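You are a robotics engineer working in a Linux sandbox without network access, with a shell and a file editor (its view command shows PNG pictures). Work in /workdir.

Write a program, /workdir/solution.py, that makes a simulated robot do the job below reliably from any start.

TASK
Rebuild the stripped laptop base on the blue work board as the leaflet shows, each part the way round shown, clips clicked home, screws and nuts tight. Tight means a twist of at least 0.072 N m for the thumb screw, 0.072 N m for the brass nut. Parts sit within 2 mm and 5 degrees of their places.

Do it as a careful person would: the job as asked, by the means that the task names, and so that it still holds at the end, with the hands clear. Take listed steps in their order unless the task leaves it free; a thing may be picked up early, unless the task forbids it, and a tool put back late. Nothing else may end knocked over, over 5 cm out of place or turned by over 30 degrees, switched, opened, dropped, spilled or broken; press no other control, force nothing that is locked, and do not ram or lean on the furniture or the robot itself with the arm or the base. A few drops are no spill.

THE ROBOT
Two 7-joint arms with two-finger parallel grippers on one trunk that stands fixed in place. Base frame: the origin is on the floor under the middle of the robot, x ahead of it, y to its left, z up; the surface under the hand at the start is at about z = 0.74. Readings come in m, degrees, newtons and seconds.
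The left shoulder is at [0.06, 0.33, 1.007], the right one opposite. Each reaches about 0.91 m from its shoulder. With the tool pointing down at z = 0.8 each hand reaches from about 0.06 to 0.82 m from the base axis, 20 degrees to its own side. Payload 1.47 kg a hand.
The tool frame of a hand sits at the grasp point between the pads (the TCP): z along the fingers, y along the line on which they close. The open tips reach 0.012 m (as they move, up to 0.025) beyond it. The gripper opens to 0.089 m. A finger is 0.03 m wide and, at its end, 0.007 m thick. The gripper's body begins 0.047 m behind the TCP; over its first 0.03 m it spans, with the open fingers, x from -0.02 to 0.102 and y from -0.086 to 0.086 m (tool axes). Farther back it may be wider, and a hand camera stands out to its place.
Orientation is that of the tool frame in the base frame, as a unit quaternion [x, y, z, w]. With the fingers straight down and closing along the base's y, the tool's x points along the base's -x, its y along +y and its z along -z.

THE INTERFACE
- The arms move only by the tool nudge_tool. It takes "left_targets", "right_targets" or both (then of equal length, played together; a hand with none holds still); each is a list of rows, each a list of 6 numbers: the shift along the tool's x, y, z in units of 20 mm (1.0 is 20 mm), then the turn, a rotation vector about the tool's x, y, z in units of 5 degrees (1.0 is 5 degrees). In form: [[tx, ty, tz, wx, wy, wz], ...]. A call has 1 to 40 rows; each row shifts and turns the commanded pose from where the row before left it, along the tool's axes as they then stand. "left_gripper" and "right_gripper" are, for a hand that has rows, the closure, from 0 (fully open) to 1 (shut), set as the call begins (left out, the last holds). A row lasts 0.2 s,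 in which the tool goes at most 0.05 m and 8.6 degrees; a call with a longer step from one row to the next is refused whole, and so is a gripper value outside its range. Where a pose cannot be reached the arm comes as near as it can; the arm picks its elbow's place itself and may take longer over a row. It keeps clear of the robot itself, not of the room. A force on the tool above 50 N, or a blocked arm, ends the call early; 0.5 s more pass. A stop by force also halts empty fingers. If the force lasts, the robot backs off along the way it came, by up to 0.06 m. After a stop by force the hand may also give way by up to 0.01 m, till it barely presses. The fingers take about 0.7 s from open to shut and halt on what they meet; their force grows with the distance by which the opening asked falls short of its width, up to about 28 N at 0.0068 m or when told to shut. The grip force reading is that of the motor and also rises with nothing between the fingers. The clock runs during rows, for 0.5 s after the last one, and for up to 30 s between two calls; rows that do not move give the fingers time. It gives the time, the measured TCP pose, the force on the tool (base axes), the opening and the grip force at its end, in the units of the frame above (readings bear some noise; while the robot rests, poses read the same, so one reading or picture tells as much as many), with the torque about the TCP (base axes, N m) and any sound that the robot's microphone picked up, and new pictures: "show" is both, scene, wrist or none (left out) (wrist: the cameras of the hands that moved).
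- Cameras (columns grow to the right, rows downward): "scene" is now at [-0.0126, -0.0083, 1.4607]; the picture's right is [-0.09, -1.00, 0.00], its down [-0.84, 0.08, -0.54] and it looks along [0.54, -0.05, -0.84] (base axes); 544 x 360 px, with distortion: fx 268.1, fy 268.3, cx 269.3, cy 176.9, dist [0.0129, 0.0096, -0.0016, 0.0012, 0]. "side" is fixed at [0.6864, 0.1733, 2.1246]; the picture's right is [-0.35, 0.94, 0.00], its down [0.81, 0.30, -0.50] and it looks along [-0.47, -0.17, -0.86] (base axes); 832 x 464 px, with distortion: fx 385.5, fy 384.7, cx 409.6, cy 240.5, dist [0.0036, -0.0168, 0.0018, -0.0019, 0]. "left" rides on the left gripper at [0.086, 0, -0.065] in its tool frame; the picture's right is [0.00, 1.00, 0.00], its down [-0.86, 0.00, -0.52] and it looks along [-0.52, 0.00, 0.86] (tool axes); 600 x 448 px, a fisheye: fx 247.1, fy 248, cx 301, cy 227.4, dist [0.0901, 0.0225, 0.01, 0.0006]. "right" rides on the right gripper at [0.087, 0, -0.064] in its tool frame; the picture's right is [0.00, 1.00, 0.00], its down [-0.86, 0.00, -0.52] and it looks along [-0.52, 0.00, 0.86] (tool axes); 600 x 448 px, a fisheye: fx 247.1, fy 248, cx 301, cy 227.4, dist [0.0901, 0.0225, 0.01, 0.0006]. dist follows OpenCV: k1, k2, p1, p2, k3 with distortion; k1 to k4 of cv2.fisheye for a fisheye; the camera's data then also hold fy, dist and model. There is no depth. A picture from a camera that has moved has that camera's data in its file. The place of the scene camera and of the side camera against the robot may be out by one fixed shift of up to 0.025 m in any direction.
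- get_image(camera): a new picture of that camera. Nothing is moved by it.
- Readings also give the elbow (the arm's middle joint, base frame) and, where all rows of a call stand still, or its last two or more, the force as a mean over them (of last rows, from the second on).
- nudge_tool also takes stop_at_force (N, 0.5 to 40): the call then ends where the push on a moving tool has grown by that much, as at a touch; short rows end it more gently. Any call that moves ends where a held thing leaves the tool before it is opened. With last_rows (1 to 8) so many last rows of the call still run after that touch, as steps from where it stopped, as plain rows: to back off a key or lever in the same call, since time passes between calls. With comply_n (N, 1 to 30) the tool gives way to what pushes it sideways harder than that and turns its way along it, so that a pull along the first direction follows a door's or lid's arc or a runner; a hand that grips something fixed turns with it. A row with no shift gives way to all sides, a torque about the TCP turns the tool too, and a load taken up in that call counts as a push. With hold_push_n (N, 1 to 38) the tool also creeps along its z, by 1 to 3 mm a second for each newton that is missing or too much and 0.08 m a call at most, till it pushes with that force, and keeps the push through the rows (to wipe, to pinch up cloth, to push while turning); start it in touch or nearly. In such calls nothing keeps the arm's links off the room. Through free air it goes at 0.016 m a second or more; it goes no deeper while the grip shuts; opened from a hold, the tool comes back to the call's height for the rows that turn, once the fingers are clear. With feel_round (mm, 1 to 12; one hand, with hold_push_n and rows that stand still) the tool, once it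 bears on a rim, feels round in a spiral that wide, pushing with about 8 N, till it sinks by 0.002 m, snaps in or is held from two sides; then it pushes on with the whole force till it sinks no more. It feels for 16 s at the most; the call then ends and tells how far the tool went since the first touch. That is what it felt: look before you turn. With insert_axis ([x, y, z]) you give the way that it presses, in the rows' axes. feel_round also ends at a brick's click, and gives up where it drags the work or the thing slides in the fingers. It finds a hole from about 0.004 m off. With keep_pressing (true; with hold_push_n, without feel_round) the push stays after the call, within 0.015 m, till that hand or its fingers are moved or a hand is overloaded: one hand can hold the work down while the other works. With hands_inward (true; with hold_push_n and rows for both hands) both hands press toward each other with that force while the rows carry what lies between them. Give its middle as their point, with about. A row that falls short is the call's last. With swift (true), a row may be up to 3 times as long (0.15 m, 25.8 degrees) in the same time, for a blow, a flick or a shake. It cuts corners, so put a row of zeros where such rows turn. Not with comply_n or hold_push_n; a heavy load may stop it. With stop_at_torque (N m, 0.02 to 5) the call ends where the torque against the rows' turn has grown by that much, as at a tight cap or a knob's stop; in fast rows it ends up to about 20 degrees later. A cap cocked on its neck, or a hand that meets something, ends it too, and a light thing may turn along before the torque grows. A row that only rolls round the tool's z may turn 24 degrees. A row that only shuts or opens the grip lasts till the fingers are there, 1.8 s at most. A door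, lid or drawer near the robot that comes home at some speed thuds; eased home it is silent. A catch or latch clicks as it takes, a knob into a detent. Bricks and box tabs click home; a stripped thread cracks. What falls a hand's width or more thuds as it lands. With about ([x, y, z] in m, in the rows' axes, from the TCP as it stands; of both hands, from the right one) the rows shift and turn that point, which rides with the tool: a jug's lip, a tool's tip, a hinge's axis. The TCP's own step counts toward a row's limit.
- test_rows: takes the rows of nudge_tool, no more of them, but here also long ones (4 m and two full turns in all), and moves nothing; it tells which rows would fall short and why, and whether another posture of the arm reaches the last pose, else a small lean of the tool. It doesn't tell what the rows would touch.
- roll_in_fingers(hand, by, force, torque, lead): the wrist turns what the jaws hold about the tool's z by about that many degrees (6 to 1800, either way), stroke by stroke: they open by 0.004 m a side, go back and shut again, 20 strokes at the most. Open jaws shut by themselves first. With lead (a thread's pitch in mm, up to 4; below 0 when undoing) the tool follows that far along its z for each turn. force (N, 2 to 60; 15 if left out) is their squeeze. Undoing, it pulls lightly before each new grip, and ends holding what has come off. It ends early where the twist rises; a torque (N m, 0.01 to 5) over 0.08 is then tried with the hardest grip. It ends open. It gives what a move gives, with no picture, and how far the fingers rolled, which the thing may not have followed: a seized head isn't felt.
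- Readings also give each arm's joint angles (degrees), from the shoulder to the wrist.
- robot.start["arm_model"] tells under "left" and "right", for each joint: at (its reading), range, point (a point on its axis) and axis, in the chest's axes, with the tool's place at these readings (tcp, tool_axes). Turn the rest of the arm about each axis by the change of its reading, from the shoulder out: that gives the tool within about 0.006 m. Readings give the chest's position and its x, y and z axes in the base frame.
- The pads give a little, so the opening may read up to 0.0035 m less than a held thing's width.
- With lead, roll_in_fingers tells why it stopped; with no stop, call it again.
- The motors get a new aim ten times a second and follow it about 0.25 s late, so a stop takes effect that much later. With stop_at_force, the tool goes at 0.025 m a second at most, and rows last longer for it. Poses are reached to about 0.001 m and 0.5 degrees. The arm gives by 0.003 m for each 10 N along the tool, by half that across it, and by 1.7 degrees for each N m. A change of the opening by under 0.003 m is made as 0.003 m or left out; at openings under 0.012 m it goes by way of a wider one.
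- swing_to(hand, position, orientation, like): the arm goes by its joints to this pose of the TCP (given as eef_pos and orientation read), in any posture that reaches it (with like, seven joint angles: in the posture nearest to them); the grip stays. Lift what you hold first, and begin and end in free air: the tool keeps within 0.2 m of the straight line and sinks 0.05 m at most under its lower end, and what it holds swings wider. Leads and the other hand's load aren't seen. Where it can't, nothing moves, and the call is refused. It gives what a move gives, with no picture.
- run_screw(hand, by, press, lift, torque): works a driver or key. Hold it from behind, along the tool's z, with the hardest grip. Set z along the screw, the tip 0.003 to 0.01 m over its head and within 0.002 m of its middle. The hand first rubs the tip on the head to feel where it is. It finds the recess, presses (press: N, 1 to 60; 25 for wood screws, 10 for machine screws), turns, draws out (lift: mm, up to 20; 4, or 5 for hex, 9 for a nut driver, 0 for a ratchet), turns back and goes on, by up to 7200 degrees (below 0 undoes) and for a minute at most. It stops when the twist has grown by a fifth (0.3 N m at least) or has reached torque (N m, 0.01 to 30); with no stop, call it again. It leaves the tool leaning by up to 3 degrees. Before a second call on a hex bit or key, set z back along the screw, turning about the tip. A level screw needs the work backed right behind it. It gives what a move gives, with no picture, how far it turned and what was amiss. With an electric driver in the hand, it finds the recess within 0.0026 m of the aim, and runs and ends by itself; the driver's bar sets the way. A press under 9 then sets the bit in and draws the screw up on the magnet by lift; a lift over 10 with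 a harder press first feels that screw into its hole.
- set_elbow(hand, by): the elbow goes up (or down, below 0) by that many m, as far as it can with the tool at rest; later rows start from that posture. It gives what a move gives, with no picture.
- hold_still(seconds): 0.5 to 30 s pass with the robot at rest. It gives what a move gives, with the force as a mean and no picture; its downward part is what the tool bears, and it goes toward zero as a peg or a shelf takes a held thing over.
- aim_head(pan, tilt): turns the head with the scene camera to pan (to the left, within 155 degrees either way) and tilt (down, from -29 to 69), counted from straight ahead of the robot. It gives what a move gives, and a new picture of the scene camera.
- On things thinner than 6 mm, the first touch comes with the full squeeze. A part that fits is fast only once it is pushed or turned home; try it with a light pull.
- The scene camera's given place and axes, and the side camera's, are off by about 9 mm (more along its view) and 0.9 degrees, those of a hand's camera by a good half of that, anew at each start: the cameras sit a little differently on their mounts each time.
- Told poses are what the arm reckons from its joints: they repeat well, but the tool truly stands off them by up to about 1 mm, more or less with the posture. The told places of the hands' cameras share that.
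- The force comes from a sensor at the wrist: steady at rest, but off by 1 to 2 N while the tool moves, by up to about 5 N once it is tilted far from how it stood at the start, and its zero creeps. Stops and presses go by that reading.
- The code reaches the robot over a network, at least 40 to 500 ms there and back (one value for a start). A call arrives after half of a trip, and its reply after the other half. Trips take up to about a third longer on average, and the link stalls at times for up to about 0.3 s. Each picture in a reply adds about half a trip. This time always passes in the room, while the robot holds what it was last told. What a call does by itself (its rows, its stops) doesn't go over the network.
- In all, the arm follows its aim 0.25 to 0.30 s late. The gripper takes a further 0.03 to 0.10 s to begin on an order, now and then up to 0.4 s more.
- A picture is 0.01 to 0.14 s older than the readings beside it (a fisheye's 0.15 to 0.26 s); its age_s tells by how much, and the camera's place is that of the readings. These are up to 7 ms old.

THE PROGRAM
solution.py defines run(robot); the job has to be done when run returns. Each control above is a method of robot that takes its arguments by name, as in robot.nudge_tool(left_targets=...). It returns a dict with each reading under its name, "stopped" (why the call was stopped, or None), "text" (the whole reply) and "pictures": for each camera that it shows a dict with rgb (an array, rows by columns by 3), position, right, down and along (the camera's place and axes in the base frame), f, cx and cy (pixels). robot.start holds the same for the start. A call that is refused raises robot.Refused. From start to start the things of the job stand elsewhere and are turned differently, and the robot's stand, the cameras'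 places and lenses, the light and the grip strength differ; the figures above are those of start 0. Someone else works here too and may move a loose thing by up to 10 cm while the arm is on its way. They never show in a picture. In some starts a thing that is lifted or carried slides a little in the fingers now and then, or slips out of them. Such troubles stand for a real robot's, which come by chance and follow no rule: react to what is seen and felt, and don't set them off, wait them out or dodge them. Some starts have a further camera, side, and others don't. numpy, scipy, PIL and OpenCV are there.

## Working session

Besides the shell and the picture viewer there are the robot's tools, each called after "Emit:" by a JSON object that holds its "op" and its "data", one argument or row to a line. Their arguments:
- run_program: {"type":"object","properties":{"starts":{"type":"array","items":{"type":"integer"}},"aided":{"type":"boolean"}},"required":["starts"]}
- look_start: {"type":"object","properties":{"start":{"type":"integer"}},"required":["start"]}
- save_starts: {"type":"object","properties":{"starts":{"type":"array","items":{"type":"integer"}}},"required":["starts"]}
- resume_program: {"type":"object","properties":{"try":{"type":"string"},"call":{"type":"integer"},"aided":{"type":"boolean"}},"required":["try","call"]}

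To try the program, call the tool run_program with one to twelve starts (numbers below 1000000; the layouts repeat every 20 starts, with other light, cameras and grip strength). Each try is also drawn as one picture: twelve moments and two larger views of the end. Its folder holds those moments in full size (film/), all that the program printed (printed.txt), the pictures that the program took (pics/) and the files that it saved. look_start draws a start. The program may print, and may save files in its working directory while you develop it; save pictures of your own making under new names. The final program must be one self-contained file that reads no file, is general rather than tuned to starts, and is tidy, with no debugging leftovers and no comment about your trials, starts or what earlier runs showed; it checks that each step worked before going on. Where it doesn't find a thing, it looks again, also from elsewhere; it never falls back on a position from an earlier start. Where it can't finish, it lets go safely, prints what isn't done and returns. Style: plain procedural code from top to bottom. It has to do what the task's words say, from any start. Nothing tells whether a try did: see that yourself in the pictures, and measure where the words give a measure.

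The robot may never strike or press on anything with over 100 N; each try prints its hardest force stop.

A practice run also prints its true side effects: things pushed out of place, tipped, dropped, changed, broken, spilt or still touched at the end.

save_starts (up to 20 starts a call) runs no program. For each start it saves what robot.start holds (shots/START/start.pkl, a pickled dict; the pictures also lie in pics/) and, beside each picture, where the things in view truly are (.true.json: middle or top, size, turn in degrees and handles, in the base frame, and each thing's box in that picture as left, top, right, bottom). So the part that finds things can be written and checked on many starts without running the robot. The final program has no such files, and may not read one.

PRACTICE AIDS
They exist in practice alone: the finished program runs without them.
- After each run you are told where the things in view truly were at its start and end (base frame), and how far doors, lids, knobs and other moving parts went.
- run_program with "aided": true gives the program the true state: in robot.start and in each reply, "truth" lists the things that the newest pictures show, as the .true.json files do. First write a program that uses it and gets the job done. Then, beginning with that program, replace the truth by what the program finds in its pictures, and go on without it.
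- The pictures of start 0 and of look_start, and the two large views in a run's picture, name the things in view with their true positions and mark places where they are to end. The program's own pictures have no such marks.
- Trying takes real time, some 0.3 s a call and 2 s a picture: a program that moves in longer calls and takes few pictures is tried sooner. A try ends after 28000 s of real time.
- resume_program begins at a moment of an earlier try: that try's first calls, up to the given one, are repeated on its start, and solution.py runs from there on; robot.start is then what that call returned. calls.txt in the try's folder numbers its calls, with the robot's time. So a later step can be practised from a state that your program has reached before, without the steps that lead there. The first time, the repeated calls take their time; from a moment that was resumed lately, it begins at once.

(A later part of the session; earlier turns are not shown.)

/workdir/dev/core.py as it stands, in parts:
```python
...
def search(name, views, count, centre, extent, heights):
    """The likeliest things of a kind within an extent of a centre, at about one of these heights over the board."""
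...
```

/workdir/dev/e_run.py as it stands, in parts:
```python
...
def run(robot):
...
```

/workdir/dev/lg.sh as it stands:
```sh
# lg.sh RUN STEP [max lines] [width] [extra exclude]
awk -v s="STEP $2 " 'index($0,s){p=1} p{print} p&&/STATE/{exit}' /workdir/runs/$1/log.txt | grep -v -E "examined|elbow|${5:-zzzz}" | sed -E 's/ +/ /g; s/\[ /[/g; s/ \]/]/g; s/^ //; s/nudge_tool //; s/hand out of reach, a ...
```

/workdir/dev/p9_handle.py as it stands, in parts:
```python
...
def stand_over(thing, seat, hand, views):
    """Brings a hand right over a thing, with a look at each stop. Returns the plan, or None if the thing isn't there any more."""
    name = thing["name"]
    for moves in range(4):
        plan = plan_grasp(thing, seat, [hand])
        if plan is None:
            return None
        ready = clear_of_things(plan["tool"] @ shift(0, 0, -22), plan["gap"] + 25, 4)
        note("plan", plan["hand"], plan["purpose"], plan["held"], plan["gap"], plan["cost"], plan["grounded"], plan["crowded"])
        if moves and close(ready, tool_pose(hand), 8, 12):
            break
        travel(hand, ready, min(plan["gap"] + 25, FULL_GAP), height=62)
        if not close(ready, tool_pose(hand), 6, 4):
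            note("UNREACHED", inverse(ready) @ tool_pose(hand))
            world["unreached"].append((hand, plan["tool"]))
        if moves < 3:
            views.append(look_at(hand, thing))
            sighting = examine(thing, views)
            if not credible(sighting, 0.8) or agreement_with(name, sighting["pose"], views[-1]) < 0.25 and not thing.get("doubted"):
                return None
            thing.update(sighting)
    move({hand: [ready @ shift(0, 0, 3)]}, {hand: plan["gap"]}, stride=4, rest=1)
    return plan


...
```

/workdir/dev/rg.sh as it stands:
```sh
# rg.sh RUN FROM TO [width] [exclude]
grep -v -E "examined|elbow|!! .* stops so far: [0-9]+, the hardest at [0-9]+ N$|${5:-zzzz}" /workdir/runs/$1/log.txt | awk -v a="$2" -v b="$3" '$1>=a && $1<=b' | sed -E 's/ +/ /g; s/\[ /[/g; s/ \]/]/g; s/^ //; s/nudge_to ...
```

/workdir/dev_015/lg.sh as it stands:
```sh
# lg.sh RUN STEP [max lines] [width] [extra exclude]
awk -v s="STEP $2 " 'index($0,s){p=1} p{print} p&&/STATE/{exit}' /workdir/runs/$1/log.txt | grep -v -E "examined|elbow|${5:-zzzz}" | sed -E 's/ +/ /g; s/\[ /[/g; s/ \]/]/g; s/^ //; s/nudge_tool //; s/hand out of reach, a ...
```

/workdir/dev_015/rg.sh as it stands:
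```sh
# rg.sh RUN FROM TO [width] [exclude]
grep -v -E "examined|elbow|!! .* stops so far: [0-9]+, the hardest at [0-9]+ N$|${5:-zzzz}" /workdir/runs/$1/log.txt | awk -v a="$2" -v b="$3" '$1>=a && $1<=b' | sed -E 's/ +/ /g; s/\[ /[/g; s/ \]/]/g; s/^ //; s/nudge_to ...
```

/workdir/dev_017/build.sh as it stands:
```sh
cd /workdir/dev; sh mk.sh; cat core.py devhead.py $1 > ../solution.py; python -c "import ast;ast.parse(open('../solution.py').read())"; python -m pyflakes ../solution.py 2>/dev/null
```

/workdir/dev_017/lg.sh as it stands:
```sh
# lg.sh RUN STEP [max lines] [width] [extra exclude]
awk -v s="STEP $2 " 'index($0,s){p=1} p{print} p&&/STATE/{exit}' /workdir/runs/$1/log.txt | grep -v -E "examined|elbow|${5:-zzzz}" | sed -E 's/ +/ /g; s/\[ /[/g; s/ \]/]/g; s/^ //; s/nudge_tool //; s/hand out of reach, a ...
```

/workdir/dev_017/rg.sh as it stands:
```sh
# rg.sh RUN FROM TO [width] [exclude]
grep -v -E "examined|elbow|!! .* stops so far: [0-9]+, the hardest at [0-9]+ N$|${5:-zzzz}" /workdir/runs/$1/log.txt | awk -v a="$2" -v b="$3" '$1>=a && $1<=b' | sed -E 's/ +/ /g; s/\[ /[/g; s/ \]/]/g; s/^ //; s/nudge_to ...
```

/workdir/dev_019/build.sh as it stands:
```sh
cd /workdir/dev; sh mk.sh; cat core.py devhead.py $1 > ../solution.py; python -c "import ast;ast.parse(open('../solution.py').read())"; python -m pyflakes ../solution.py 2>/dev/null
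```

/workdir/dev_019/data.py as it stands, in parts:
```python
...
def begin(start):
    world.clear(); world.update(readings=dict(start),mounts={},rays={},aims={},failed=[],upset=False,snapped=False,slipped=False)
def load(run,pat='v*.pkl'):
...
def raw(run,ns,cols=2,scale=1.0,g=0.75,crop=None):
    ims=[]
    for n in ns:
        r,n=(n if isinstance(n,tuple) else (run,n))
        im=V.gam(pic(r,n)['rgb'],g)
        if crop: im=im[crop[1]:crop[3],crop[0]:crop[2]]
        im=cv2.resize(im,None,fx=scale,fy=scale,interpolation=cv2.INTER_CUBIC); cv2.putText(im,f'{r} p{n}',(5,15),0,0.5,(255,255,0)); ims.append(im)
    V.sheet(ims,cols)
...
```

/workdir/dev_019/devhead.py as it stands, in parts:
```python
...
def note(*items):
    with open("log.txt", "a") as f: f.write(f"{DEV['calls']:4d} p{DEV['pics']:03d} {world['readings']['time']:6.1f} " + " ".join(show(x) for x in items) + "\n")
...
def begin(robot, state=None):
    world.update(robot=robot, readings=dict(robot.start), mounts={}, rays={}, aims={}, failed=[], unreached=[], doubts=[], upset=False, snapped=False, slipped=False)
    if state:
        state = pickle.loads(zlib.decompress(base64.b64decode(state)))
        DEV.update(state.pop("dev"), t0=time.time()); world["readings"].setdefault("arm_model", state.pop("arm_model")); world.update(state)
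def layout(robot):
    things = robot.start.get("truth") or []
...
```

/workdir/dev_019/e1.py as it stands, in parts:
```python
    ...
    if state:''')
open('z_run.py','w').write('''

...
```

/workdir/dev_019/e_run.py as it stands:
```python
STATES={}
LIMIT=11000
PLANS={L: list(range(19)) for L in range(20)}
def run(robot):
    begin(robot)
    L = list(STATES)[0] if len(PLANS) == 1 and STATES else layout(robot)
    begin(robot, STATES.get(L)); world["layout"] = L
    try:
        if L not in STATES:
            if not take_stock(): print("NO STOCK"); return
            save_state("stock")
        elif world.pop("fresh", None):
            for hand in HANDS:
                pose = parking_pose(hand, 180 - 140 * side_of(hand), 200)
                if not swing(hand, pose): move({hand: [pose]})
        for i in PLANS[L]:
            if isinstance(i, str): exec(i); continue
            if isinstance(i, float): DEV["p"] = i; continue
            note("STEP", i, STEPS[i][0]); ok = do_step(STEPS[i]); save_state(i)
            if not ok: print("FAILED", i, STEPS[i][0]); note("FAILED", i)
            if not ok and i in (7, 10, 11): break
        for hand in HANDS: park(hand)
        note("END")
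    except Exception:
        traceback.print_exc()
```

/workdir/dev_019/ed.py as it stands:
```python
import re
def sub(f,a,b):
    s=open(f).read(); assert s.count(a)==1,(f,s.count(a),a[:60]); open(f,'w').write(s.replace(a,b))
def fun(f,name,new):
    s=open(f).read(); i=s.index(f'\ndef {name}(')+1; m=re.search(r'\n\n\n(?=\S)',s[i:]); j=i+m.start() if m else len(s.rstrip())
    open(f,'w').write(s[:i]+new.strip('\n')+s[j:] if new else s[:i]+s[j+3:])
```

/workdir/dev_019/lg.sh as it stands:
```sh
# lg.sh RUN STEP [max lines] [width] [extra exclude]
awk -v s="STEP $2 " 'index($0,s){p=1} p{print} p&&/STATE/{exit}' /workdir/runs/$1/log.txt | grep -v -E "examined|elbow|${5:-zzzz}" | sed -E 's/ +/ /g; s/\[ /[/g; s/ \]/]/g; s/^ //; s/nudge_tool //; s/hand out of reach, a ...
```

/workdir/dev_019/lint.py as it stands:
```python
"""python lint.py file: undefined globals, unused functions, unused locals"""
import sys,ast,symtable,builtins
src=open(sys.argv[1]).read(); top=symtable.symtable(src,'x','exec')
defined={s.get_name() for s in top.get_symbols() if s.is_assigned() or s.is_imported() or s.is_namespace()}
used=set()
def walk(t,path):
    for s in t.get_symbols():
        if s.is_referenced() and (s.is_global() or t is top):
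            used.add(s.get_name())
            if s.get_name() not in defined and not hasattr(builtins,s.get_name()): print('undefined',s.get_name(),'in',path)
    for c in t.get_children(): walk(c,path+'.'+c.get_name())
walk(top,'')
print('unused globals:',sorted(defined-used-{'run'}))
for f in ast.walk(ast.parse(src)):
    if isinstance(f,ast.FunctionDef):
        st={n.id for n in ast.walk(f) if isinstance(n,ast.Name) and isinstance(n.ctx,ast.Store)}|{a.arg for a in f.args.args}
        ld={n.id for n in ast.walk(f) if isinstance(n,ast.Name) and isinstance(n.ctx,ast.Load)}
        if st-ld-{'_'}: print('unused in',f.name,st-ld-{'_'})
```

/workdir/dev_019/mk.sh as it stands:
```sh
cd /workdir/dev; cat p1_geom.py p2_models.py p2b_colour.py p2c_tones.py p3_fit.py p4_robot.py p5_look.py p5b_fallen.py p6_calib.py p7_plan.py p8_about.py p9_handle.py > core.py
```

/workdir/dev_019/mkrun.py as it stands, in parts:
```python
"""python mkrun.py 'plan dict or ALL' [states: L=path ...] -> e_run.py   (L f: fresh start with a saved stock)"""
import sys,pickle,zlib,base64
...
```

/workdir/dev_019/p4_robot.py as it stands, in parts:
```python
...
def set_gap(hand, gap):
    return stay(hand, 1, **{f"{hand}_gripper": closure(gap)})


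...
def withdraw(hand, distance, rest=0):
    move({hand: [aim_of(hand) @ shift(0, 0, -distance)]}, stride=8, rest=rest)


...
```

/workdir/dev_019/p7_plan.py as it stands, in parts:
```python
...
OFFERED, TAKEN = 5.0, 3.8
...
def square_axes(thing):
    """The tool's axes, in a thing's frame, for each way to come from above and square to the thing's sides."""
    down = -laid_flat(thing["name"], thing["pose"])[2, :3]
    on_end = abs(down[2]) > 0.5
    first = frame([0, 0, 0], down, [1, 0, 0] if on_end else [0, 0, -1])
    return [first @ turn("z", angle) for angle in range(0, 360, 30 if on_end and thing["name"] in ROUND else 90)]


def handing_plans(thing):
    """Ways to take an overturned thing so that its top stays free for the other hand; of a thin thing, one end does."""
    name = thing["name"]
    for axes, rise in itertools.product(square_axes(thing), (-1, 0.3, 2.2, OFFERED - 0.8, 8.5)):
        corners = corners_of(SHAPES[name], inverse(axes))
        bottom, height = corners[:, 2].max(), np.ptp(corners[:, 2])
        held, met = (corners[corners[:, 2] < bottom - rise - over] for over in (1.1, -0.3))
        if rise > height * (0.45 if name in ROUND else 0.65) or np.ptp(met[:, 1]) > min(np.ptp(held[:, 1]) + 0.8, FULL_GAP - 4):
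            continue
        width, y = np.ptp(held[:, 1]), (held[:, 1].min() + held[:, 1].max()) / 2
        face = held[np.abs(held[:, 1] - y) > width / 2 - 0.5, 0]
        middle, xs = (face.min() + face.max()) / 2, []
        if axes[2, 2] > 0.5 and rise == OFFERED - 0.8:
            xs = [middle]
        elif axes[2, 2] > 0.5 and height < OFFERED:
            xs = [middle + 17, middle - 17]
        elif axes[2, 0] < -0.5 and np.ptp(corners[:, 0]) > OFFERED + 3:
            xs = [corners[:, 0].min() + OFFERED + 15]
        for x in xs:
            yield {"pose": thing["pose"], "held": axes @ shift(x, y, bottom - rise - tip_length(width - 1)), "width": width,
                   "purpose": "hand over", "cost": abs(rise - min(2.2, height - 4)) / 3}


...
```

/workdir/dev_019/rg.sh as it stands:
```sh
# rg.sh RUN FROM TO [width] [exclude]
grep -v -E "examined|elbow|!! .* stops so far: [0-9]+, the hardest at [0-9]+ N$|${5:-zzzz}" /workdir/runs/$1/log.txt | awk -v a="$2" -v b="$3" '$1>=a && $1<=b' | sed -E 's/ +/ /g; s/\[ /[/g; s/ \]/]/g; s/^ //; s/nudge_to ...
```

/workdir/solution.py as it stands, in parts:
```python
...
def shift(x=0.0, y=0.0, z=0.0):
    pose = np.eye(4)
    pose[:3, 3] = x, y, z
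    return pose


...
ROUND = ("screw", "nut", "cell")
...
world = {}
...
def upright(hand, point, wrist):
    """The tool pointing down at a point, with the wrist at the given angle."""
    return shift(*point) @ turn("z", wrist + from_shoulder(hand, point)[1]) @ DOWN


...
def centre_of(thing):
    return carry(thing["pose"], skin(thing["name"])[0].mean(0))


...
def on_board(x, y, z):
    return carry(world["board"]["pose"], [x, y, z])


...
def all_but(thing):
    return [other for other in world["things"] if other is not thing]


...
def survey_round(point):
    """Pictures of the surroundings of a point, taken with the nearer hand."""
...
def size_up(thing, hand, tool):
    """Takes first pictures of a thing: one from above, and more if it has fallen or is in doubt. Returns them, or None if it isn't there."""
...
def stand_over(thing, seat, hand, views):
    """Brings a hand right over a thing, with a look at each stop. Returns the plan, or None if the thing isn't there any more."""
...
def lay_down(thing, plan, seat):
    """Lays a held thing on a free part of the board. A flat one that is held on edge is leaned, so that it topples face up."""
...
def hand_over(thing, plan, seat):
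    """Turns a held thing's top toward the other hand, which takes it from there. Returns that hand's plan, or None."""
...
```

```bash
cd /workdir/dev; sh lg.sh 024_start227 6 90 170 "in hand|shut|down"
```

```text
179 p070 316.8 STEP 6 jack
191 p076 340.0 plan left move [[-0. -19.96 6.51] r[-69.3 69.3 69.3]] 23.00 27.35 False False
193 p077 346.8 plan left move [[-0. -19.96 6.51] r[-69.3 69.3 69.3]] 23.00 27.10 False False
201 p078 369.2 laid [-1.43 0.22 0.04] [-0.5 0.4 1.7]
215 p084 395.3 plan left hand over [[-0. -19.63 -6.98] r[-69.3 69.3 69.3]] 23.00 3.88 False False
217 p085 409.2 plan left hand over [[-0. -19.63 -6.98] r[-69.3 69.3 69.3]] 23.00 1.41 False False
224 p086 430.1 offering [[-0.51 0.04 -0.4] r[-0.1 0.1 0.1]] [48.9 43.9 -12.5 86.3 58.6 40.7 88.5]
227 p087 436.1 offered [0.4 0.11 -1.45] 0.72 [[-46.47 -0.14 -30.88] r[-0.1 0.1 -0.1]]
229 p088 437.7 offered [-0.5 0.43 -1.85] 0.66 [[-0.13 0.01 -21.02] r[-0.2 0.7 -0.2]]
238 p088 453.0 laid [-0.18 -0.64 0.67] [-0.1 -0.1 2.]
253 p094 486.6 plan right hand over [[0. -19.63 -6.98] r[-69.3 69.3 69.3]] 23.00 1.70 False False
255 p095 500.1 plan right hand over [[0. -19.63 -6.98] r[-69.3 69.3 69.3]] 23.00 0.00 False False
262 p096 521.0 offering [[-0.18 -0.14 0.11] r[-0. -0.2 -0.2]] [4.8 22. 2.5 118.2 49.6 47.2 59.9]
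265 p097 527.8 offered [2.87 0.12 -0.57] 0.60 [[-44.9 0.29 -32.86] r[-0. -0.2 0.2]]
267 p098 529.3 offered [1.28 -0.03 -0.94] 0.58 [[-1.06 0.65 -20.88] r[0.1 0.9 0.1]]
279 p099 548.0 laid [-0.42 -0.06 0.58] [-0.2 -0.6 1.5]
285 p101 555.1 plan left put [[0. -9. 33.26] r[127.3 -127.3 -0.]] 23 2.03 False False
287 p102 562.5 plan left put [[0. -9. 33.26] r[127.3 -127.3 -0.]] 23 2.00 False False
296 p105 580.4 slip 0.12 0.12 [-2.2 -0.01 1.69] [-0.01 -1.05 -0.02]
296 p105 580.4 host base [0.14 0.17 -0.13] [-0.06 -0.02 -0.] 0.60
297 p105 583.4 touch [[0.4 -0.22 3.78] r[-0.1 0.1 -0.1]] [-0.5 -0.5 0.7] [0.11 -0.01 -0.01] 13.90
298 p105 600.5 !! the left went: [-0.0014, 0.0001, -0.0032]
298 p105 600.5 felt [[-0.91 0.2 0.8] r[0.6 -0.2 0.1]] [0.4 -4. 9.1]
299 p105 601.7 eased [[-0.91 0.36 0.98] r[0.5 -0.3 -0.2]] [5.6 -5.4 0.2]
304 p107 606.7 host base [-0.85 0.02 0.36] [0.02 -0.05 0.12] 0.62
304 p107 606.7 CHECK jack [[-0.34 -0.98 1.94] r[-2.9 -0.3 -0.]] 0.68 3.94 TRUE [36. 139. 8.] yaw -90.0 tilt 0
306 p107 612.2 !! heard: snap
306 p107 612.2 pressed 26 [-0.2 0.65 -0.2] [-0.5 0. 1.3]
307 p107 613.8 STATE 6 real 911
```

```bash
cd /workdir/runs; for d in 017_* 018_* 023_*; do python - $d <<'E'
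import sys,re
last=None;step=None
for l in open(sys.argv[1]+'/log.txt'):
    if ' STEP ' in l: step=l.split()[4]; n=0
    if ' plan ' in l: last=l
    if ' offered ' in l and last and 'hand over' in last:
        r=[float(x) for x in re.search(r'r\[([^\]]*)\]',last)[1].split()]
        if abs(r[0])+abs(r[1])<30: print(sys.argv[1],step,n,re.sub(' +',' ',last.strip())[:100])
        last=None; n+=1
E
done
```

```text
017_start152 12 0 552 p165 1216.6 plan left hand over [[ -0. -0. -19.61] r[ -0. -0. -60.]] 16.17 5.41 False False
017_start152 12 1 598 p175 1313.7 plan left hand over [[ -0. -0. -19.61] r[-0. 0. 90.]] 21.67 0.68 False False
023_start252 12 0 516 p157 1109.0 plan right hand over [[ -0. 0. -19.61] r[ 0. -0. 180.]] 21.67 0.67 False False
```

```bash
cd /workdir/dev; sed -n 46,75p devhead.py | cut -c1-160; python - <<'E'
import subprocess
code='''
seat = shift(*on_board(-8,-64,20))
thing = min([t for t in world["things"] if t["name"]=="nut"], key=lambda t: math.dist(t["pose"][:2,3],(321,28)))
real = take
for hand in ("right","left"):
    thing["fallen"]=True
    views = size_up(thing, hand, upright(hand, centre_of(thing),180))
    plan = stand_over(thing, seat, hand, views)
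    real(thing, plan)
    if hand=="right": globals()["take"]=lambda *a: False
    else: globals()["take"]=real
    p2 = hand_over(thing, plan, seat); note("RESULT", p2 and p2["purpose"])
lay_down(thing,p2,seat)
'''
code='exec('+repr(code)+', globals())'
subprocess.run(['python','mkrun.py',repr({12:[code]}),'2000','12f=023_start252/state_stock.pkl'])
E
sh build.sh e_run.py; python lint.py ../solution.py
```

```text
_bring = bring
def bring(thing, plan, pose):
    rng = DEV.setdefault("rng", np.random.default_rng(int(abs(thing["pose"][0, 3]) * 1000)))
    hand = plan["hand"]
    if DEV.get("drops", 0) < 1 or tilt_of(pose @ DOWN) > 20 or plan["purpose"] != "put": return _bring(thing, plan, pose)
    DEV["drops"] -= 1
    move({hand: [aim_of(hand) @ shift(0, 0, -12)]}, stride=4)
    if not still_held(thing, plan): return False
    if wound_up(hand) or flipped(hand): unwind(hand)
    stops = skimming(pose, thing, plan)
    inside = [i for i, s in enumerate(stops) if np.all(np.abs((inverse(world["base"]["pose"]) @ s)[:2, 3]) < [120, 165])] or [len(stops) - 1]
    k = max(int(rng.choice(inside)) - 1, 1)
    move({hand: stops[:k]}, stride=25)
    move({hand: stops[k:k + 2] or stops[-1:]}, {hand: min(plan["width"] + 8, FULL_GAP)}, stride=12, rest=1)
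    note("DROPPED", thing["name"], (inverse(world["base"]["pose"]) @ tool_pose(hand) @ plan["grip"])[:3, 3])
    return still_held(thing, plan)
_do_step = do_step
def do_step(step):
    DEV["drops"] = int(DEV.get("p", 0))
    return _do_step(step)
def fake_flip(i):
    """Turns a part over by the hand-over, to practise on it."""
    step = STEPS[i]; name = step[0]; note("FLIP", name); world.update(upset=False, failed=[])
    thing = next_part(step, iter(())); plan = approach(thing, seat_of(step))
    if plan is None: return
    corners = corners_of(SHAPES[name]); top = corners[:, 2].max() + corners[:, 2].min()
    F = shift(0, 0, top) @ turn("x", 180); keep = SHAPES[name]
    SHAPES[name] = [dict(s, corners=carry(F, s["corners"]), middle=carry(F, s["middle"]), normals=s["normals"] @ F[:3, :3].T, limits=s["limits"] + (s["normals"]
        edges=[(carry(F, e[0]), carry(F, e[1]), F[:3, :3] @ e[2], F[:3, :3] @ e[3], e[4]) for e in s["edges"]]) for s in keep]
    try:
unused globals: ['TRUE_NAMES', 'fake_flip', 'measure_by_rolling_unused', 'measure_twist', 'pinch_trials', 'show_underside']
```

Emit:
{"op": "run_program", "data": {
  "starts": [252],
  "aided": true
}}

```text
start 252: the program ran to its end; ended at 156 s after 69 calls; force stops 0; side effects: lt nut is still touched; picture: runs/025_start252/film.png
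truly, at the start (base frame, m): laptop speaker middle [0.546, 0.492, 0.754], turned 19.0 degrees; laptop speaker middle [0.414, 0.502, 0.754], turned -7.0 degrees; red port card middle [0.475, 0.275, 0.76], turned -90.0 degrees; orange switch card middle [0.468, 0.415, 0.76], turned -90.0 degrees; laptop mainboard middle [0.608, -0.22, 0.77], turned -90.0 degrees; socket processor middle [0.385, -0.002, 0.757], turned -90.0 degrees; laptop heat sink middle [0.46, -0.165, 0.761], turned -90.0 degrees; laptop fan middle [0.335, -0.216, 0.752], turned -124.0 degrees; power jack middle [0.582, 0.434, 0.754], turned -27.0 degrees; small drive middle [0.56, 0.285, 0.752], turned -90.0 degrees; thumb screw middle [0.354, 0.435, 0.754], turned -84.0 degrees; thumb screw middle [0.358, 0.283, 0.754], turned 19.0 degrees; brass nut middle [0.321, 0.028, 0.745], turned -69.0 degrees; brass nut middle [0.46, -0.307, 0.753], turned 120.0 degrees; laptop memory middle [0.385, 0.188, 0.758], turned -90.0 degrees; laptop memory middle [0.385, 0.086, 0.758], turned -90.0 degrees
truly, at the end (base frame, m): laptop speaker middle [0.546, 0.492, 0.754], turned 19.0 degrees; laptop speaker middle [0.414, 0.502, 0.754], turned -7.0 degrees; red port card middle [0.475, 0.275, 0.76], turned -90.0 degrees; orange switch card middle [0.468, 0.415, 0.76], turned -90.0 degrees; laptop mainboard middle [0.608, -0.22, 0.77], turned -90.0 degrees; socket processor middle [0.385, -0.002, 0.757], turned -90.0 degrees; laptop heat sink middle [0.46, -0.165, 0.761], turned -90.0 degrees; laptop fan middle [0.335, -0.216, 0.752], turned -124.0 degrees; power jack middle [0.582, 0.434, 0.754], turned -27.0 degrees; small drive middle [0.56, 0.285, 0.752], turned -90.0 degrees; thumb screw middle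 [0.354, 0.435, 0.754], turned -84.0 degrees; thumb screw middle [0.358, 0.283, 0.754], turned 19.0 degrees; brass nut middle [0.43, -0.01, 0.938], turned -4.0 degrees; brass nut middle [0.46, -0.307, 0.753], turned 120.0 degrees; laptop memory middle [0.385, 0.188, 0.758], turned -90.0 degrees; laptop memory middle [0.385, 0.086, 0.758], turned -90.0 degrees
Traceback (most recent call last):
  File "solution.py", line 2596, in run
    if isinstance(i, str): exec(i); continue
                           ~~~~^^^
  File "<string>", line 1, in <module>
  File "<string>", line 13, in <module>
  File "solution.py", line 2059, in lay_down
    name, hand = thing["name"], plan["hand"]
                                ~~~~^^^^^^^^
TypeError: 'NoneType' object is not subscriptable
```

```bash
cd /workdir/dev; sh rg.sh 025_start252 0 100 200
```

```text
14 p006 32.5 plan right hand over [[-0. -0. -19.61] r[-0. 0. -0.]] 21.67 0.87 False False
16 p007 38.7 plan right hand over [[-0. -0. -19.61] r[-0. 0. 0.]] 21.67 0.67 False False
18 p007 46.1 down 0.30 [-0.22 -0.37 -0.3] 22.00 [0. -0.3 0.]
19 p007 47.2 shut [[0.02 0.48 0.2] r[-0.1 -0. 0.2]] 11.20 [0. -0.3 -0.1] 18.1
20 p008 47.2 in hand [0.14 -0.01 -0.14] [-0.06 -0.46 -0.]
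23 p008 56.3 offering [[-0.25 -0.2 -0.9] r[-0.3 0.2 -0.1]] [-31.9 21.1 47.6 138.7 96.2 70.4 -156.3]
26 p009 60.4 offered [0.4 0.53 2.06] 0.81 [[-45.99 0.48 -27.54] r[0.4 0.4 -0.2]]
28 p010 62.3 offered [-0.24 0.54 -0.09] 0.75 [[1. 0.55 -23.43] r[0.1 -0.2 -0.]]
33 p010 76.1 laid [-0.02 -0.38 -0.22] [0.2 -0.2 0.2]
35 p010 78.9 RESULT None
48 p016 111.7 plan left put [[-0. -0. 29.43] r[127 -127 -0.]] 21.40 1.40 False False
50 p017 117.5 plan left hand over [[-0. 0. -19.61] r[0. 0. 30.]] 21.67 1.71 False False
52 p017 124.5 down -0.39 [-0.05 0.3 0.39] 21.70 [0.1 0.5 0.1]
53 p017 126.1 shut [[0.08 -0.52 0.01] r[0.2 -0. -0.2]] 12.10 [0.1 0.3 0.3] 16.6
54 p018 126.1 in hand [-0.84 -0.11 -0.51] [0.04 -0.35 -0.01]
57 p018 137 offering [[1.05 0.5 -0.2] r[0.2 0. -0.]] [-20.8 17.3 36. 138.9 98.4 74.7 -155.2]
60 p019 141.9 offered [-0.09 0.81 0.95] 0.87 [[-45.32 0.41 -27.52] r[-0.1 0.5 0.1]]
62 p020 143.8 offered [-0.72 0.76 -0.68] 0.84 [[0.63 0.06 -23.02] r[-0.2 0.5 0.1]]
64 p020 147.1 down -0.09 [0.04 0.29 0.09] 20.80 [0.1 -2.1 -0.9]
65 p020 148.4 !! the held thing left the tool; 
65 p020 148.4 shut [[0.38 -0.18 1.1] r[-0.2 0. -0.]] 3.70 [-0.1 -3.9 -1.3] 0
69 p020 156.1 LOST nut [[430.4 -6.63 938.35] r[81.2 -46.5 46.9]] 11.50
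69 p020 156.1 LOST nut [[430.4 -6.63 938.35] r[81.2 -46.5 46.9]] 11.50
69 p020 156.1 RESULT None
```

```bash
cd /workdir/dev; grep -n "slipped" p*.py | cut -c1-190; grep -n '"nut"' p2_models.py | cut -c1-250; grep -h "left the tool" ../runs/0{17,18,23,25}_*/replies.txt | sed -E 's/row [0-9]+/row N/; s/;.*//' | sort | uniq -c; cd ../runs; for d in 017_* 018_* 023_*; do grep -A3 ' offered ' $d/log.txt | grep -E " shut |laid" | sed -E 's/ +/ /g; s/\[ /[/g' | awk '{for(i=1;i<=NF;i++) if($i ~ /\]\]$/) print $(i+1)}' ; done | sort -n | uniq -c | tr '\n' ';'
```

```text
p2_models.py:186:# Further ways in which a thing may come to lie once it has slipped from the fingers.
p4_robot.py:19:    world["slipped"] |= "left the tool" in reply["text"]
p9_handle.py:100:    return max(plan["width"] - 3, 0.8) < gap_of(plan["hand"]) < plan["width"] + 2 and not world["slipped"]
p9_handle.py:144:    world["slipped"] = False
151:    "nut": [
181:    "nut": [np.eye(4), turn("y", 90)],
193:ROUND = ("screw", "nut", "cell")
194:SMALL = ("screw", "nut", "jack", "speaker")
207:    "nut": [turn("z", angle) @ turn("y", 90) for angle in range(0, 360, 30)] + [np.eye(4)],
211:UPENDED = {"screw": shift(0, 0, 11.4) @ OVERTURNED, "nut": shift(0, 0, 10) @ OVERTURNED, "cell": shift(0, 0, 3.2) @ OVERTURNED}
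      1 stopped (left hand): the held thing left the tool
      1 stopped (right hand): the held thing left the tool
     10 stopped in row N (left hand): the held thing left the tool
     49 stopped in row N (right hand): the held thing left the tool
      1 3.10;      3 11.20;      1 11.30;      1 11.50;     13 11.90;     41 12.00;      8 12.10;      2 12.20;      1 12.30;      2 12.40;      1 12.50;      2 13.90;      1 14.00;      1 15.90;      2 16.00;      2 16.10;      3 48.00;
```

```bash
cd /workdir/dev; python - <<'E'
from data import *
raw('025_start252',[10,20],2,2.2,crop=(180,170,420,400))
E
```

```text
(no output)
```

View /tmp/a.png

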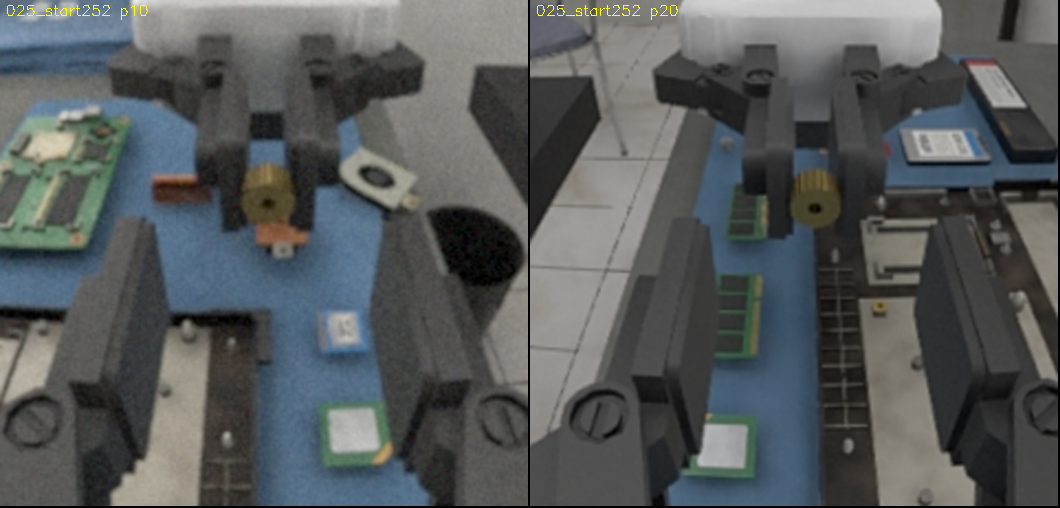

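```bash
cd /workdir/dev; sh rg.sh 017_start152 550 620 150 "plan|change"; sed -n 151,156p p2_models.py
```

```text
554 p165 1221.6 down -0.29 [-0.36 -0.47 0.29] 16.40 [0.7 0.7 -0.3]
555 p165 1222.7 shut [[0.34 0.37 -0.3] r[-0.2 0.3 0.]] 12.00 [1.1 0.5 -0.2] 17.9
556 p166 1222.7 in hand [-0.5 0.05 -0.86] [0.06 -0.84 -0.02]
561 p167 1236 offered [1.13 -0.48 0.78] 0.78 [[-46.28 -0.9 -28.79] r[0.2 0. -0.]]
563 p168 1237.9 offered [0.27 -0.42 -2.07] 0.73 [[0.69 -0.42 -24.12] r[0.5 0.1 -0.1]]
565 p168 1241.3 down 0.31 [0.3 -0.03 -0.31] 21.30 [-1.7 -1.7 0.1]
566 p168 1242.6 shut [[0.12 0.22 1.2] r[0.2 0.1 -0.]] 0.00 [-2.5 -3.4 -0.4] 22.1
571 p168 1255.2 UNWIND 1 [[-22.81 34.38 -36.44] r[2. 22.3 -9.6]] [36.9 72.6 0.8 27.8 -158.3 -76.9 94.1]
573 p168 1258.2 !! swing_to stopped: it found no way there; nothing moved
575 p168 1260.8 !! swing_to stopped: it found no way there; nothing moved
576 p168 1262.2 !! swing_to stopped: it found no way there; nothing moved
577 p168 1263.6 !! swing_to stopped: it found no way there; nothing moved
579 p168 1272.6 laid [-15.02 40.16 0.35] [1. -0.1 0.7]
582 p168 1278.3 UNWIND 1 [[7.31 2.93 -26.83] r[0.4 3.4 -0.2]] [43.6 73.8 -22.3 23.6 -155.2 -83.6 96.2]
600 p175 1320.5 down 0.48 [-0.17 -0.47 -0.48] 21.30 [0.6 0.9 0.1]
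601 p175 1321.7 shut [[0.06 0.18 0.48] r[-0.1 0.1 0.2]] 12.00 [0.9 0.8 -0.1] 18
602 p176 1321.7 in hand [-0.24 0.05 -0.08] [-0. 0.34 0.01]
607 p177 1335.5 offered [0.97 -0.5 1.6] 0.82 [[-46.38 -0.22 -28.45] r[0.1 0.5 0.]]
609 p178 1337.4 offered [0.11 -0.45 -1.01] 0.73 [[0.26 -0.23 -24.87] r[0.1 0.1 0.1]]
611 p178 1340.8 down 0.16 [-0.55 -0.18 -0.16] 20.80 [-1.1 0.3 -1.]
612 p178 1342.1 shut [[0.65 0.08 -0.04] r[0.1 -0.1 -0.1]] 12.00 [-1.8 0.6 -0.9] 20.2
613 p179 1342.1 in hand [-0.05 0.36 0.51] [0.02 -0.31 0.]
616 p179 1349 UNWIND 1 [[0.57 -1.14 -1.33] r[0.1 -0.1 0.]] [5.6 22.3 -44.5 106.8 -161.9 -58.2 108.8]
    "nut": [
        disc(0, 0, 6.25, 1.2, 10, "brass", "dull brass"), disc(0, 0, 6.3, -1.5, -1.15, "brass", "dull brass", turn("x", 180)),
        disc(0, 0, 4.4, -1.2, 0, "brass", "dull brass", turn("x", 180)),
        *holes([(0, 0)], 1.6, 10)],
    "memory": [
        box(-15, 15, -34, 34, 1.2, 3, "green"),
```

```bash
cd /workdir/dev; python - <<'E'
from ed import *
sub("p4_robot.py", '''    world["slipped"] |= "left the tool" in reply["text"]
''', '''    world["slipped"].update(re.findall(r"\\((\\w+) hand\\): the held thing left the tool", reply["text"]))
''')
sub("p9_handle.py", '''plan["width"] + 2 and not world["slipped"]''', '''plan["width"] + 2 and plan["hand"] not in world["slipped"]''')
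sub("p9_handle.py", '''    world["slipped"] = False
''', '''    world["slipped"].discard(hand)
''')
sub("z_run.py", "slipped=False", "slipped=set()")
sub("devhead.py", "snapped=False, slipped=False)", "snapped=False, slipped=set())")
sub("devhead.py", '''world.update(state)
''', '''world.update(state); world["slipped"] = set()
''')
sub("data.py", "slipped=False", "slipped=set(),unreached=[]")
sub("p7_plan.py", '''    name = thing["name"]
    for axes, rise in itertools.product(square_axes(thing), (-1, 0.3, 2.2, OFFERED - 0.8, 8.5)):
''', '''    name = thing["name"]
    free = 5.4 if name == "nut" else 4.2
    for axes, rise in itertools.product(square_axes(thing), sorted({-1, 0.3, 2.2, 4.2, free, 8.5})):
''')
sub("p7_plan.py", '''        if rise > height * (0.45 if name in ROUND else 0.65) or np.ptp''', '''        rolls = name in ROUND and axes[2, 2] < 0.5
        if rise > height * (0.4 if rolls else 0.65) or np.ptp''')
sub("p7_plan.py", "rise == OFFERED - 0.8:", "rise == free:")
import subprocess
code='''
seat = shift(*on_board(-8,-64,20))
thing = min([t for t in world["things"] if t["name"]=="nut"], key=lambda t: math.dist(t["pose"][:2,3],(321,28)))
real = take
def fake(thing, plan):
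    ok = real(thing, plan); note("TAKEN", ok)
    if ok: set_gap(plan["hand"], plan["gap"]); withdraw(plan["hand"], 30)
    return False
take = fake
for hand in ("right","left","right","left","left"):
    thing["fallen"]=True
    views = size_up(thing, hand, upright(hand, centre_of(thing),180))
    plan = stand_over(thing, seat, hand, views)
    if real(thing, plan): hand_over(thing, plan, seat)
'''
code='exec('+repr(code)+', globals())'
subprocess.run(['python','mkrun.py',repr({12:[code]}),'2000','12f=023_start252/state_stock.pkl'])
E
sh build.sh e_run.py; python lint.py ../solution.py
```

```text
unused globals: ['TRUE_NAMES', 'fake_flip', 'measure_by_rolling_unused', 'measure_twist', 'pinch_trials', 'show_underside']
```

Emit:
{"op": "run_program", "data": {
  "starts": [252],
  "aided": true
}}

```text
start 252: the program ran to its end; ended at 121 s after 54 calls; force stops 0; side effects: none; picture: runs/026_start252/film.png
truly, at the start (base frame, m): laptop speaker middle [0.546, 0.492, 0.754], turned 19.0 degrees; laptop speaker middle [0.414, 0.502, 0.754], turned -7.0 degrees; red port card middle [0.475, 0.275, 0.76], turned -90.0 degrees; orange switch card middle [0.468, 0.415, 0.76], turned -90.0 degrees; laptop mainboard middle [0.608, -0.22, 0.77], turned -90.0 degrees; socket processor middle [0.385, -0.002, 0.757], turned -90.0 degrees; laptop heat sink middle [0.46, -0.165, 0.761], turned -90.0 degrees; laptop fan middle [0.335, -0.216, 0.752], turned -124.0 degrees; power jack middle [0.582, 0.434, 0.754], turned -27.0 degrees; small drive middle [0.56, 0.285, 0.752], turned -90.0 degrees; thumb screw middle [0.354, 0.435, 0.754], turned -84.0 degrees; thumb screw middle [0.358, 0.283, 0.754], turned 19.0 degrees; brass nut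 middle [0.321, 0.028, 0.745], turned -69.0 degrees; brass nut middle [0.46, -0.307, 0.753], turned 120.0 degrees; laptop memory middle [0.385, 0.188, 0.758], turned -90.0 degrees; laptop memory middle [0.385, 0.086, 0.758], turned -90.0 degrees
truly, at the end (base frame, m): laptop speaker middle [0.546, 0.492, 0.754], turned 19.0 degrees; laptop speaker middle [0.414, 0.502, 0.754], turned -7.0 degrees; red port card middle [0.475, 0.275, 0.76], turned -90.0 degrees; orange switch card middle [0.468, 0.415, 0.76], turned -90.0 degrees; laptop mainboard middle [0.608, -0.22, 0.77], turned -90.0 degrees; socket processor middle [0.385, -0.002, 0.757], turned -90.0 degrees; laptop heat sink middle [0.46, -0.165, 0.761], turned -90.0 degrees; laptop fan middle [0.335, -0.216, 0.752], turned -124.0 degrees; power jack middle [0.582, 0.434, 0.754], turned -27.0 degrees; small drive middle [0.56, 0.285, 0.752], turned -90.0 degrees; thumb screw middle [0.354, 0.435, 0.754], turned -84.0 degrees; thumb screw middle [0.358, 0.283, 0.754], turned 19.0 degrees; brass nut middle [0.454, -0.136, 0.753], turned -139.0 degrees; brass nut middle [0.46, -0.307, 0.753], turned 120.0 degrees; laptop memory middle [0.385, 0.188, 0.758], turned -90.0 degrees; laptop memory middle [0.385, 0.086, 0.758], turned -90.0 degrees
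Traceback (most recent call last):
  File "solution.py", line 2598, in run
    if isinstance(i, str): exec(i); continue
                           ~~~~^^^
  File "<string>", line 1, in <module>
  File "<string>", line 13, in <module>
  File "solution.py", line 1904, in stand_over
    views.append(look_at(hand, thing))
    ^^^^^^^^^^^^
AttributeError: 'NoneType' object has no attribute 'append'
```

```bash
cd /workdir/dev; sh rg.sh 026_start252 0 300 170
```

```text
14 p006 32.4 plan right hand over [[-0. -0. -20.81] r[-0. 0. -0.]] 21.67 1.27 False False
16 p007 38.3 plan right hand over [[-0. -0. -20.81] r[-0. 0. 0.]] 21.67 1.07 False False
18 p007 45.5 down 0.04 [0.04 -0.38 -0.04] 22.00 [-0.2 -0.1 0.1]
19 p007 46.6 shut [[0.06 0.28 0.14] r[0. 0.1 -0.]] 11.20 [-0.1 -0.1 0.] 18.4
20 p008 46.6 in hand [-0.19 0. -0.37] [-0.01 -0.51 -0.]
23 p008 55.9 offering [[-0.15 1. -0.2] r[0.1 0. 0.1]] [-32.3 21.6 48.2 138.2 95.5 69.8 -155.7]
26 p009 60 offered [0.01 0.52 1.01] 0.80 [[-45.39 0.18 -29.23] r[0.2 0.3 -0.2]]
28 p010 61.9 offered [-0.35 0.48 0.09] 0.74 [[0.21 -0.13 -22.71] r[0.4 0.3 0.3]]
30 p010 65 down -0.19 [0.04 0.1 0.19] 20.80 [0.4 0.9 -1.]
31 p010 66.7 shut [[-0.13 0.1 -0.09] r[0.1 0.1 -0.1]] 11.20 [0.4 1.2 -0.9] 16.8
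32 p011 66.7 in hand [0.09 -0.16 0.49] [-0.04 0.67 0.01]
32 p011 66.7 TAKEN True
38 p011 80.6 laid [0.37 0.67 -0.35] [0.1 -0.2 0.]
53 p017 114.8 plan left put [[0. 0. 29.43] r[127 -127 0.]] 21.40 1.39 False False
```

```bash
cd /workdir/dev; grep "examined" ../runs/026_start252/log.txt | cut -c1-200; python - <<'E'
from data import *
raw('026_start252',[12,13,14,15,16,17],3,0.8)
E
```

```text
   6 p002   10.4 examined nut 2 5.74 0.85 [[321.89  28.15 749.65] r[  52.4 -169.8   -3.9]] level 5.71 [[321.78  28.21 749.61] r[  53.5 -171.9   -0. ]] [np.float64(3.5), np.float64(3.6), np.float64(5.5
  14 p006   32.4 examined nut 6 5.21 0.79 [[321.73  28.1  749.43] r[ -3.6 179.8  -0.7]] level 5.22 [[321.74  28.08 749.43] r[ -4.3 179.9  -0. ]] [np.float64(3.0), np.float64(3.0), np.float64(4.9)]
  16 p007   38.3 examined nut 7 5.28 0.81 [[321.71  28.09 749.44] r[ -1.9 179.4  -0.5]] level 5.26 [[321.74  28.08 749.45] r[ -2.6 180.   -0. ]] [np.float64(2.9), np.float64(3.0), np.float64(4.9)]
  45 p013   93.4 examined nut 2 1.89 0.49 [[ 512.3  -138.72  759.05] r[-109.7 -141.4   -0. ]] level 1.74 [[ 512.36 -138.79  759.86] r[-109.7 -142.7    0. ]] [np.float64(0.5), np.float64(0.6), np.float
  53 p017  114.8 examined nut 6 -1.18 0.17 [[ 512.17 -138.32  748.77] r[ 3.   0.7 19.3]] level -1.22 [[ 512.32 -138.74  748.81] r[ 0.   0.  19.3]] [np.float64(-1.5), np.float64(-1.4), np.float64(-1.2)
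```

View /tmp/a.png

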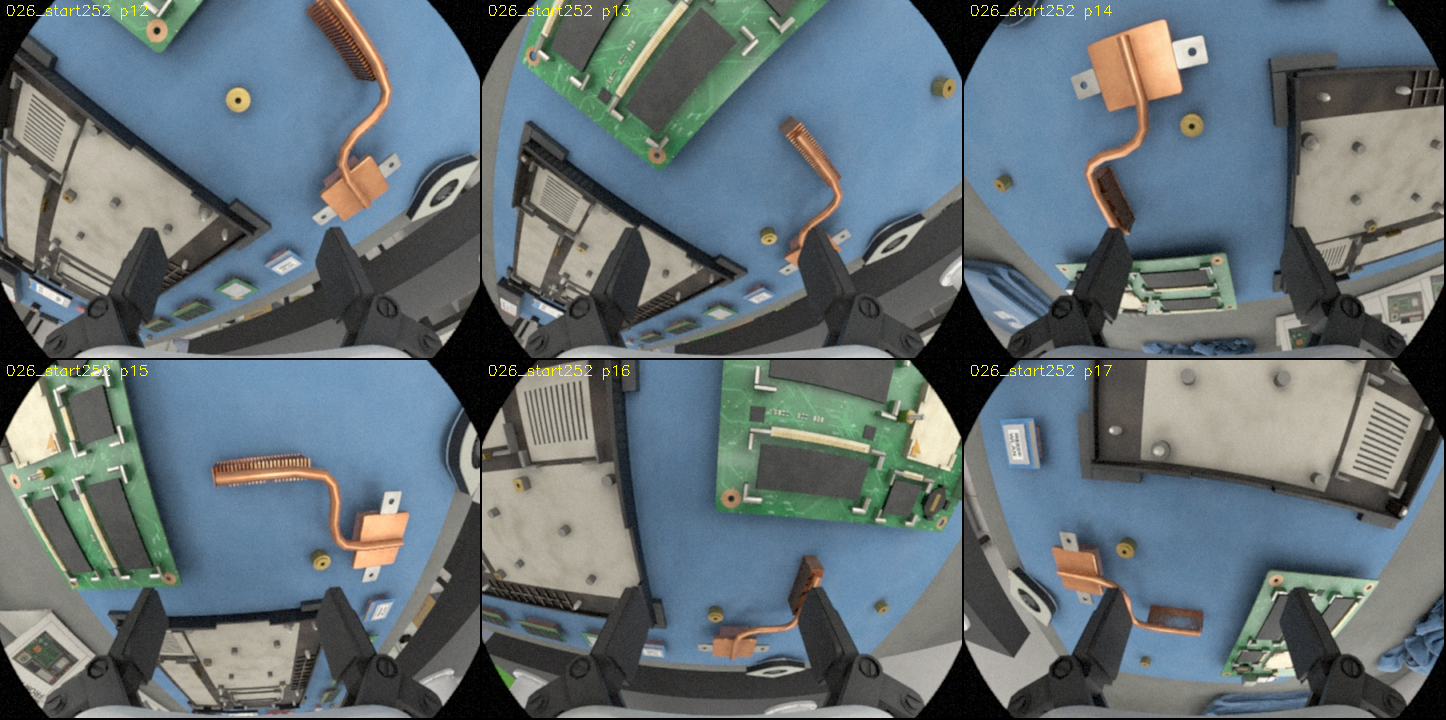

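```bash
cd /workdir/dev; python - <<'E'
import subprocess
code='''
seat = shift(*on_board(-8,-64,20))
thing = min([t for t in world["things"] if t["name"]=="nut"], key=lambda t: math.dist(t["pose"][:2,3],(321,28)))
real = take
def fake(thing, plan):
    ok = real(thing, plan); note("TAKEN", ok)
    if ok: set_gap(plan["hand"], plan["gap"]); withdraw(plan["hand"], 30)
    return False
take = fake
for hand in ("left","right","left","right","left","left"):
    thing["fallen"]=True
    views = size_up(thing, hand, upright(hand, centre_of(thing),180))
    plan = views and stand_over(thing, seat, hand, views)
    if not plan:
        world["things"] = all_but(thing); c = centre_of(thing)
        thing = search("nut", survey_round(c), 1, c, (110,110), (0,))[0]; world["things"].append(thing); continue
    if real(thing, plan): hand_over(thing, plan, seat)
'''
code='exec('+repr(code)+', globals())'
subprocess.run(['python','mkrun.py',repr({12:[code]}),'2000','12f=023_start252/state_stock.pkl'])
E
sh build.sh e_run.py; python lint.py ../solution.py
```

```text
unused globals: ['TRUE_NAMES', 'fake_flip', 'measure_by_rolling_unused', 'measure_twist', 'pinch_trials', 'show_underside']
```

Emit:
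{"op": "run_program", "data": {
  "starts": [252],
  "aided": true
}}

```text
start 252: the program ran to its end; ended at 378 s after 177 calls; force stops 0; side effects: none; picture: runs/027_start252/film.png
truly, at the start (base frame, m): laptop speaker middle [0.546, 0.492, 0.754], turned 19.0 degrees; laptop speaker middle [0.414, 0.502, 0.754], turned -7.0 degrees; red port card middle [0.475, 0.275, 0.76], turned -90.0 degrees; orange switch card middle [0.468, 0.415, 0.76], turned -90.0 degrees; laptop mainboard middle [0.608, -0.22, 0.77], turned -90.0 degrees; socket processor middle [0.385, -0.002, 0.757], turned -90.0 degrees; laptop heat sink middle [0.46, -0.165, 0.761], turned -90.0 degrees; laptop fan middle [0.335, -0.216, 0.752], turned -124.0 degrees; power jack middle [0.582, 0.434, 0.754], turned -27.0 degrees; small drive middle [0.56, 0.285, 0.752], turned -90.0 degrees; thumb screw middle [0.354, 0.435, 0.754], turned -84.0 degrees; thumb screw middle [0.358, 0.283, 0.754], turned 19.0 degrees; brass nut middle [0.321, 0.028, 0.745], turned -69.0 degrees; brass nut middle [0.46, -0.307, 0.753], turned 120.0 degrees; laptop memory middle [0.385, 0.188, 0.758], turned -90.0 degrees; laptop memory middle [0.385, 0.086, 0.758], turned -90.0 degrees
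truly, at the end (base frame, m): laptop speaker middle [0.546, 0.492, 0.754], turned 19.0 degrees; laptop speaker middle [0.414, 0.502, 0.754], turned -7.0 degrees; red port card middle [0.475, 0.275, 0.76], turned -90.0 degrees; orange switch card middle [0.468, 0.415, 0.76], turned -90.0 degrees; laptop mainboard middle [0.608, -0.22, 0.77], turned -90.0 degrees; socket processor middle [0.385, -0.002, 0.757], turned -90.0 degrees; laptop heat sink middle [0.46, -0.165, 0.761], turned -90.0 degrees; laptop fan middle [0.335, -0.216, 0.752], turned -124.0 degrees; power jack middle [0.582, 0.434, 0.754], turned -27.0 degrees; small drive middle [0.56, 0.285, 0.752], turned -90.0 degrees; thumb screw middle [0.354, 0.435, 0.754], turned -84.0 degrees; thumb screw middle [0.358, 0.283, 0.754], turned 19.0 degrees; brass nut middle [0.509, -0.141, 0.754], turned 123.0 degrees; brass nut middle [0.46, -0.307, 0.753], turned 120.0 degrees; laptop memory middle [0.385, 0.188, 0.758], turned -90.0 degrees; laptop memory middle [0.385, 0.086, 0.758], turned -90.0 degrees
```

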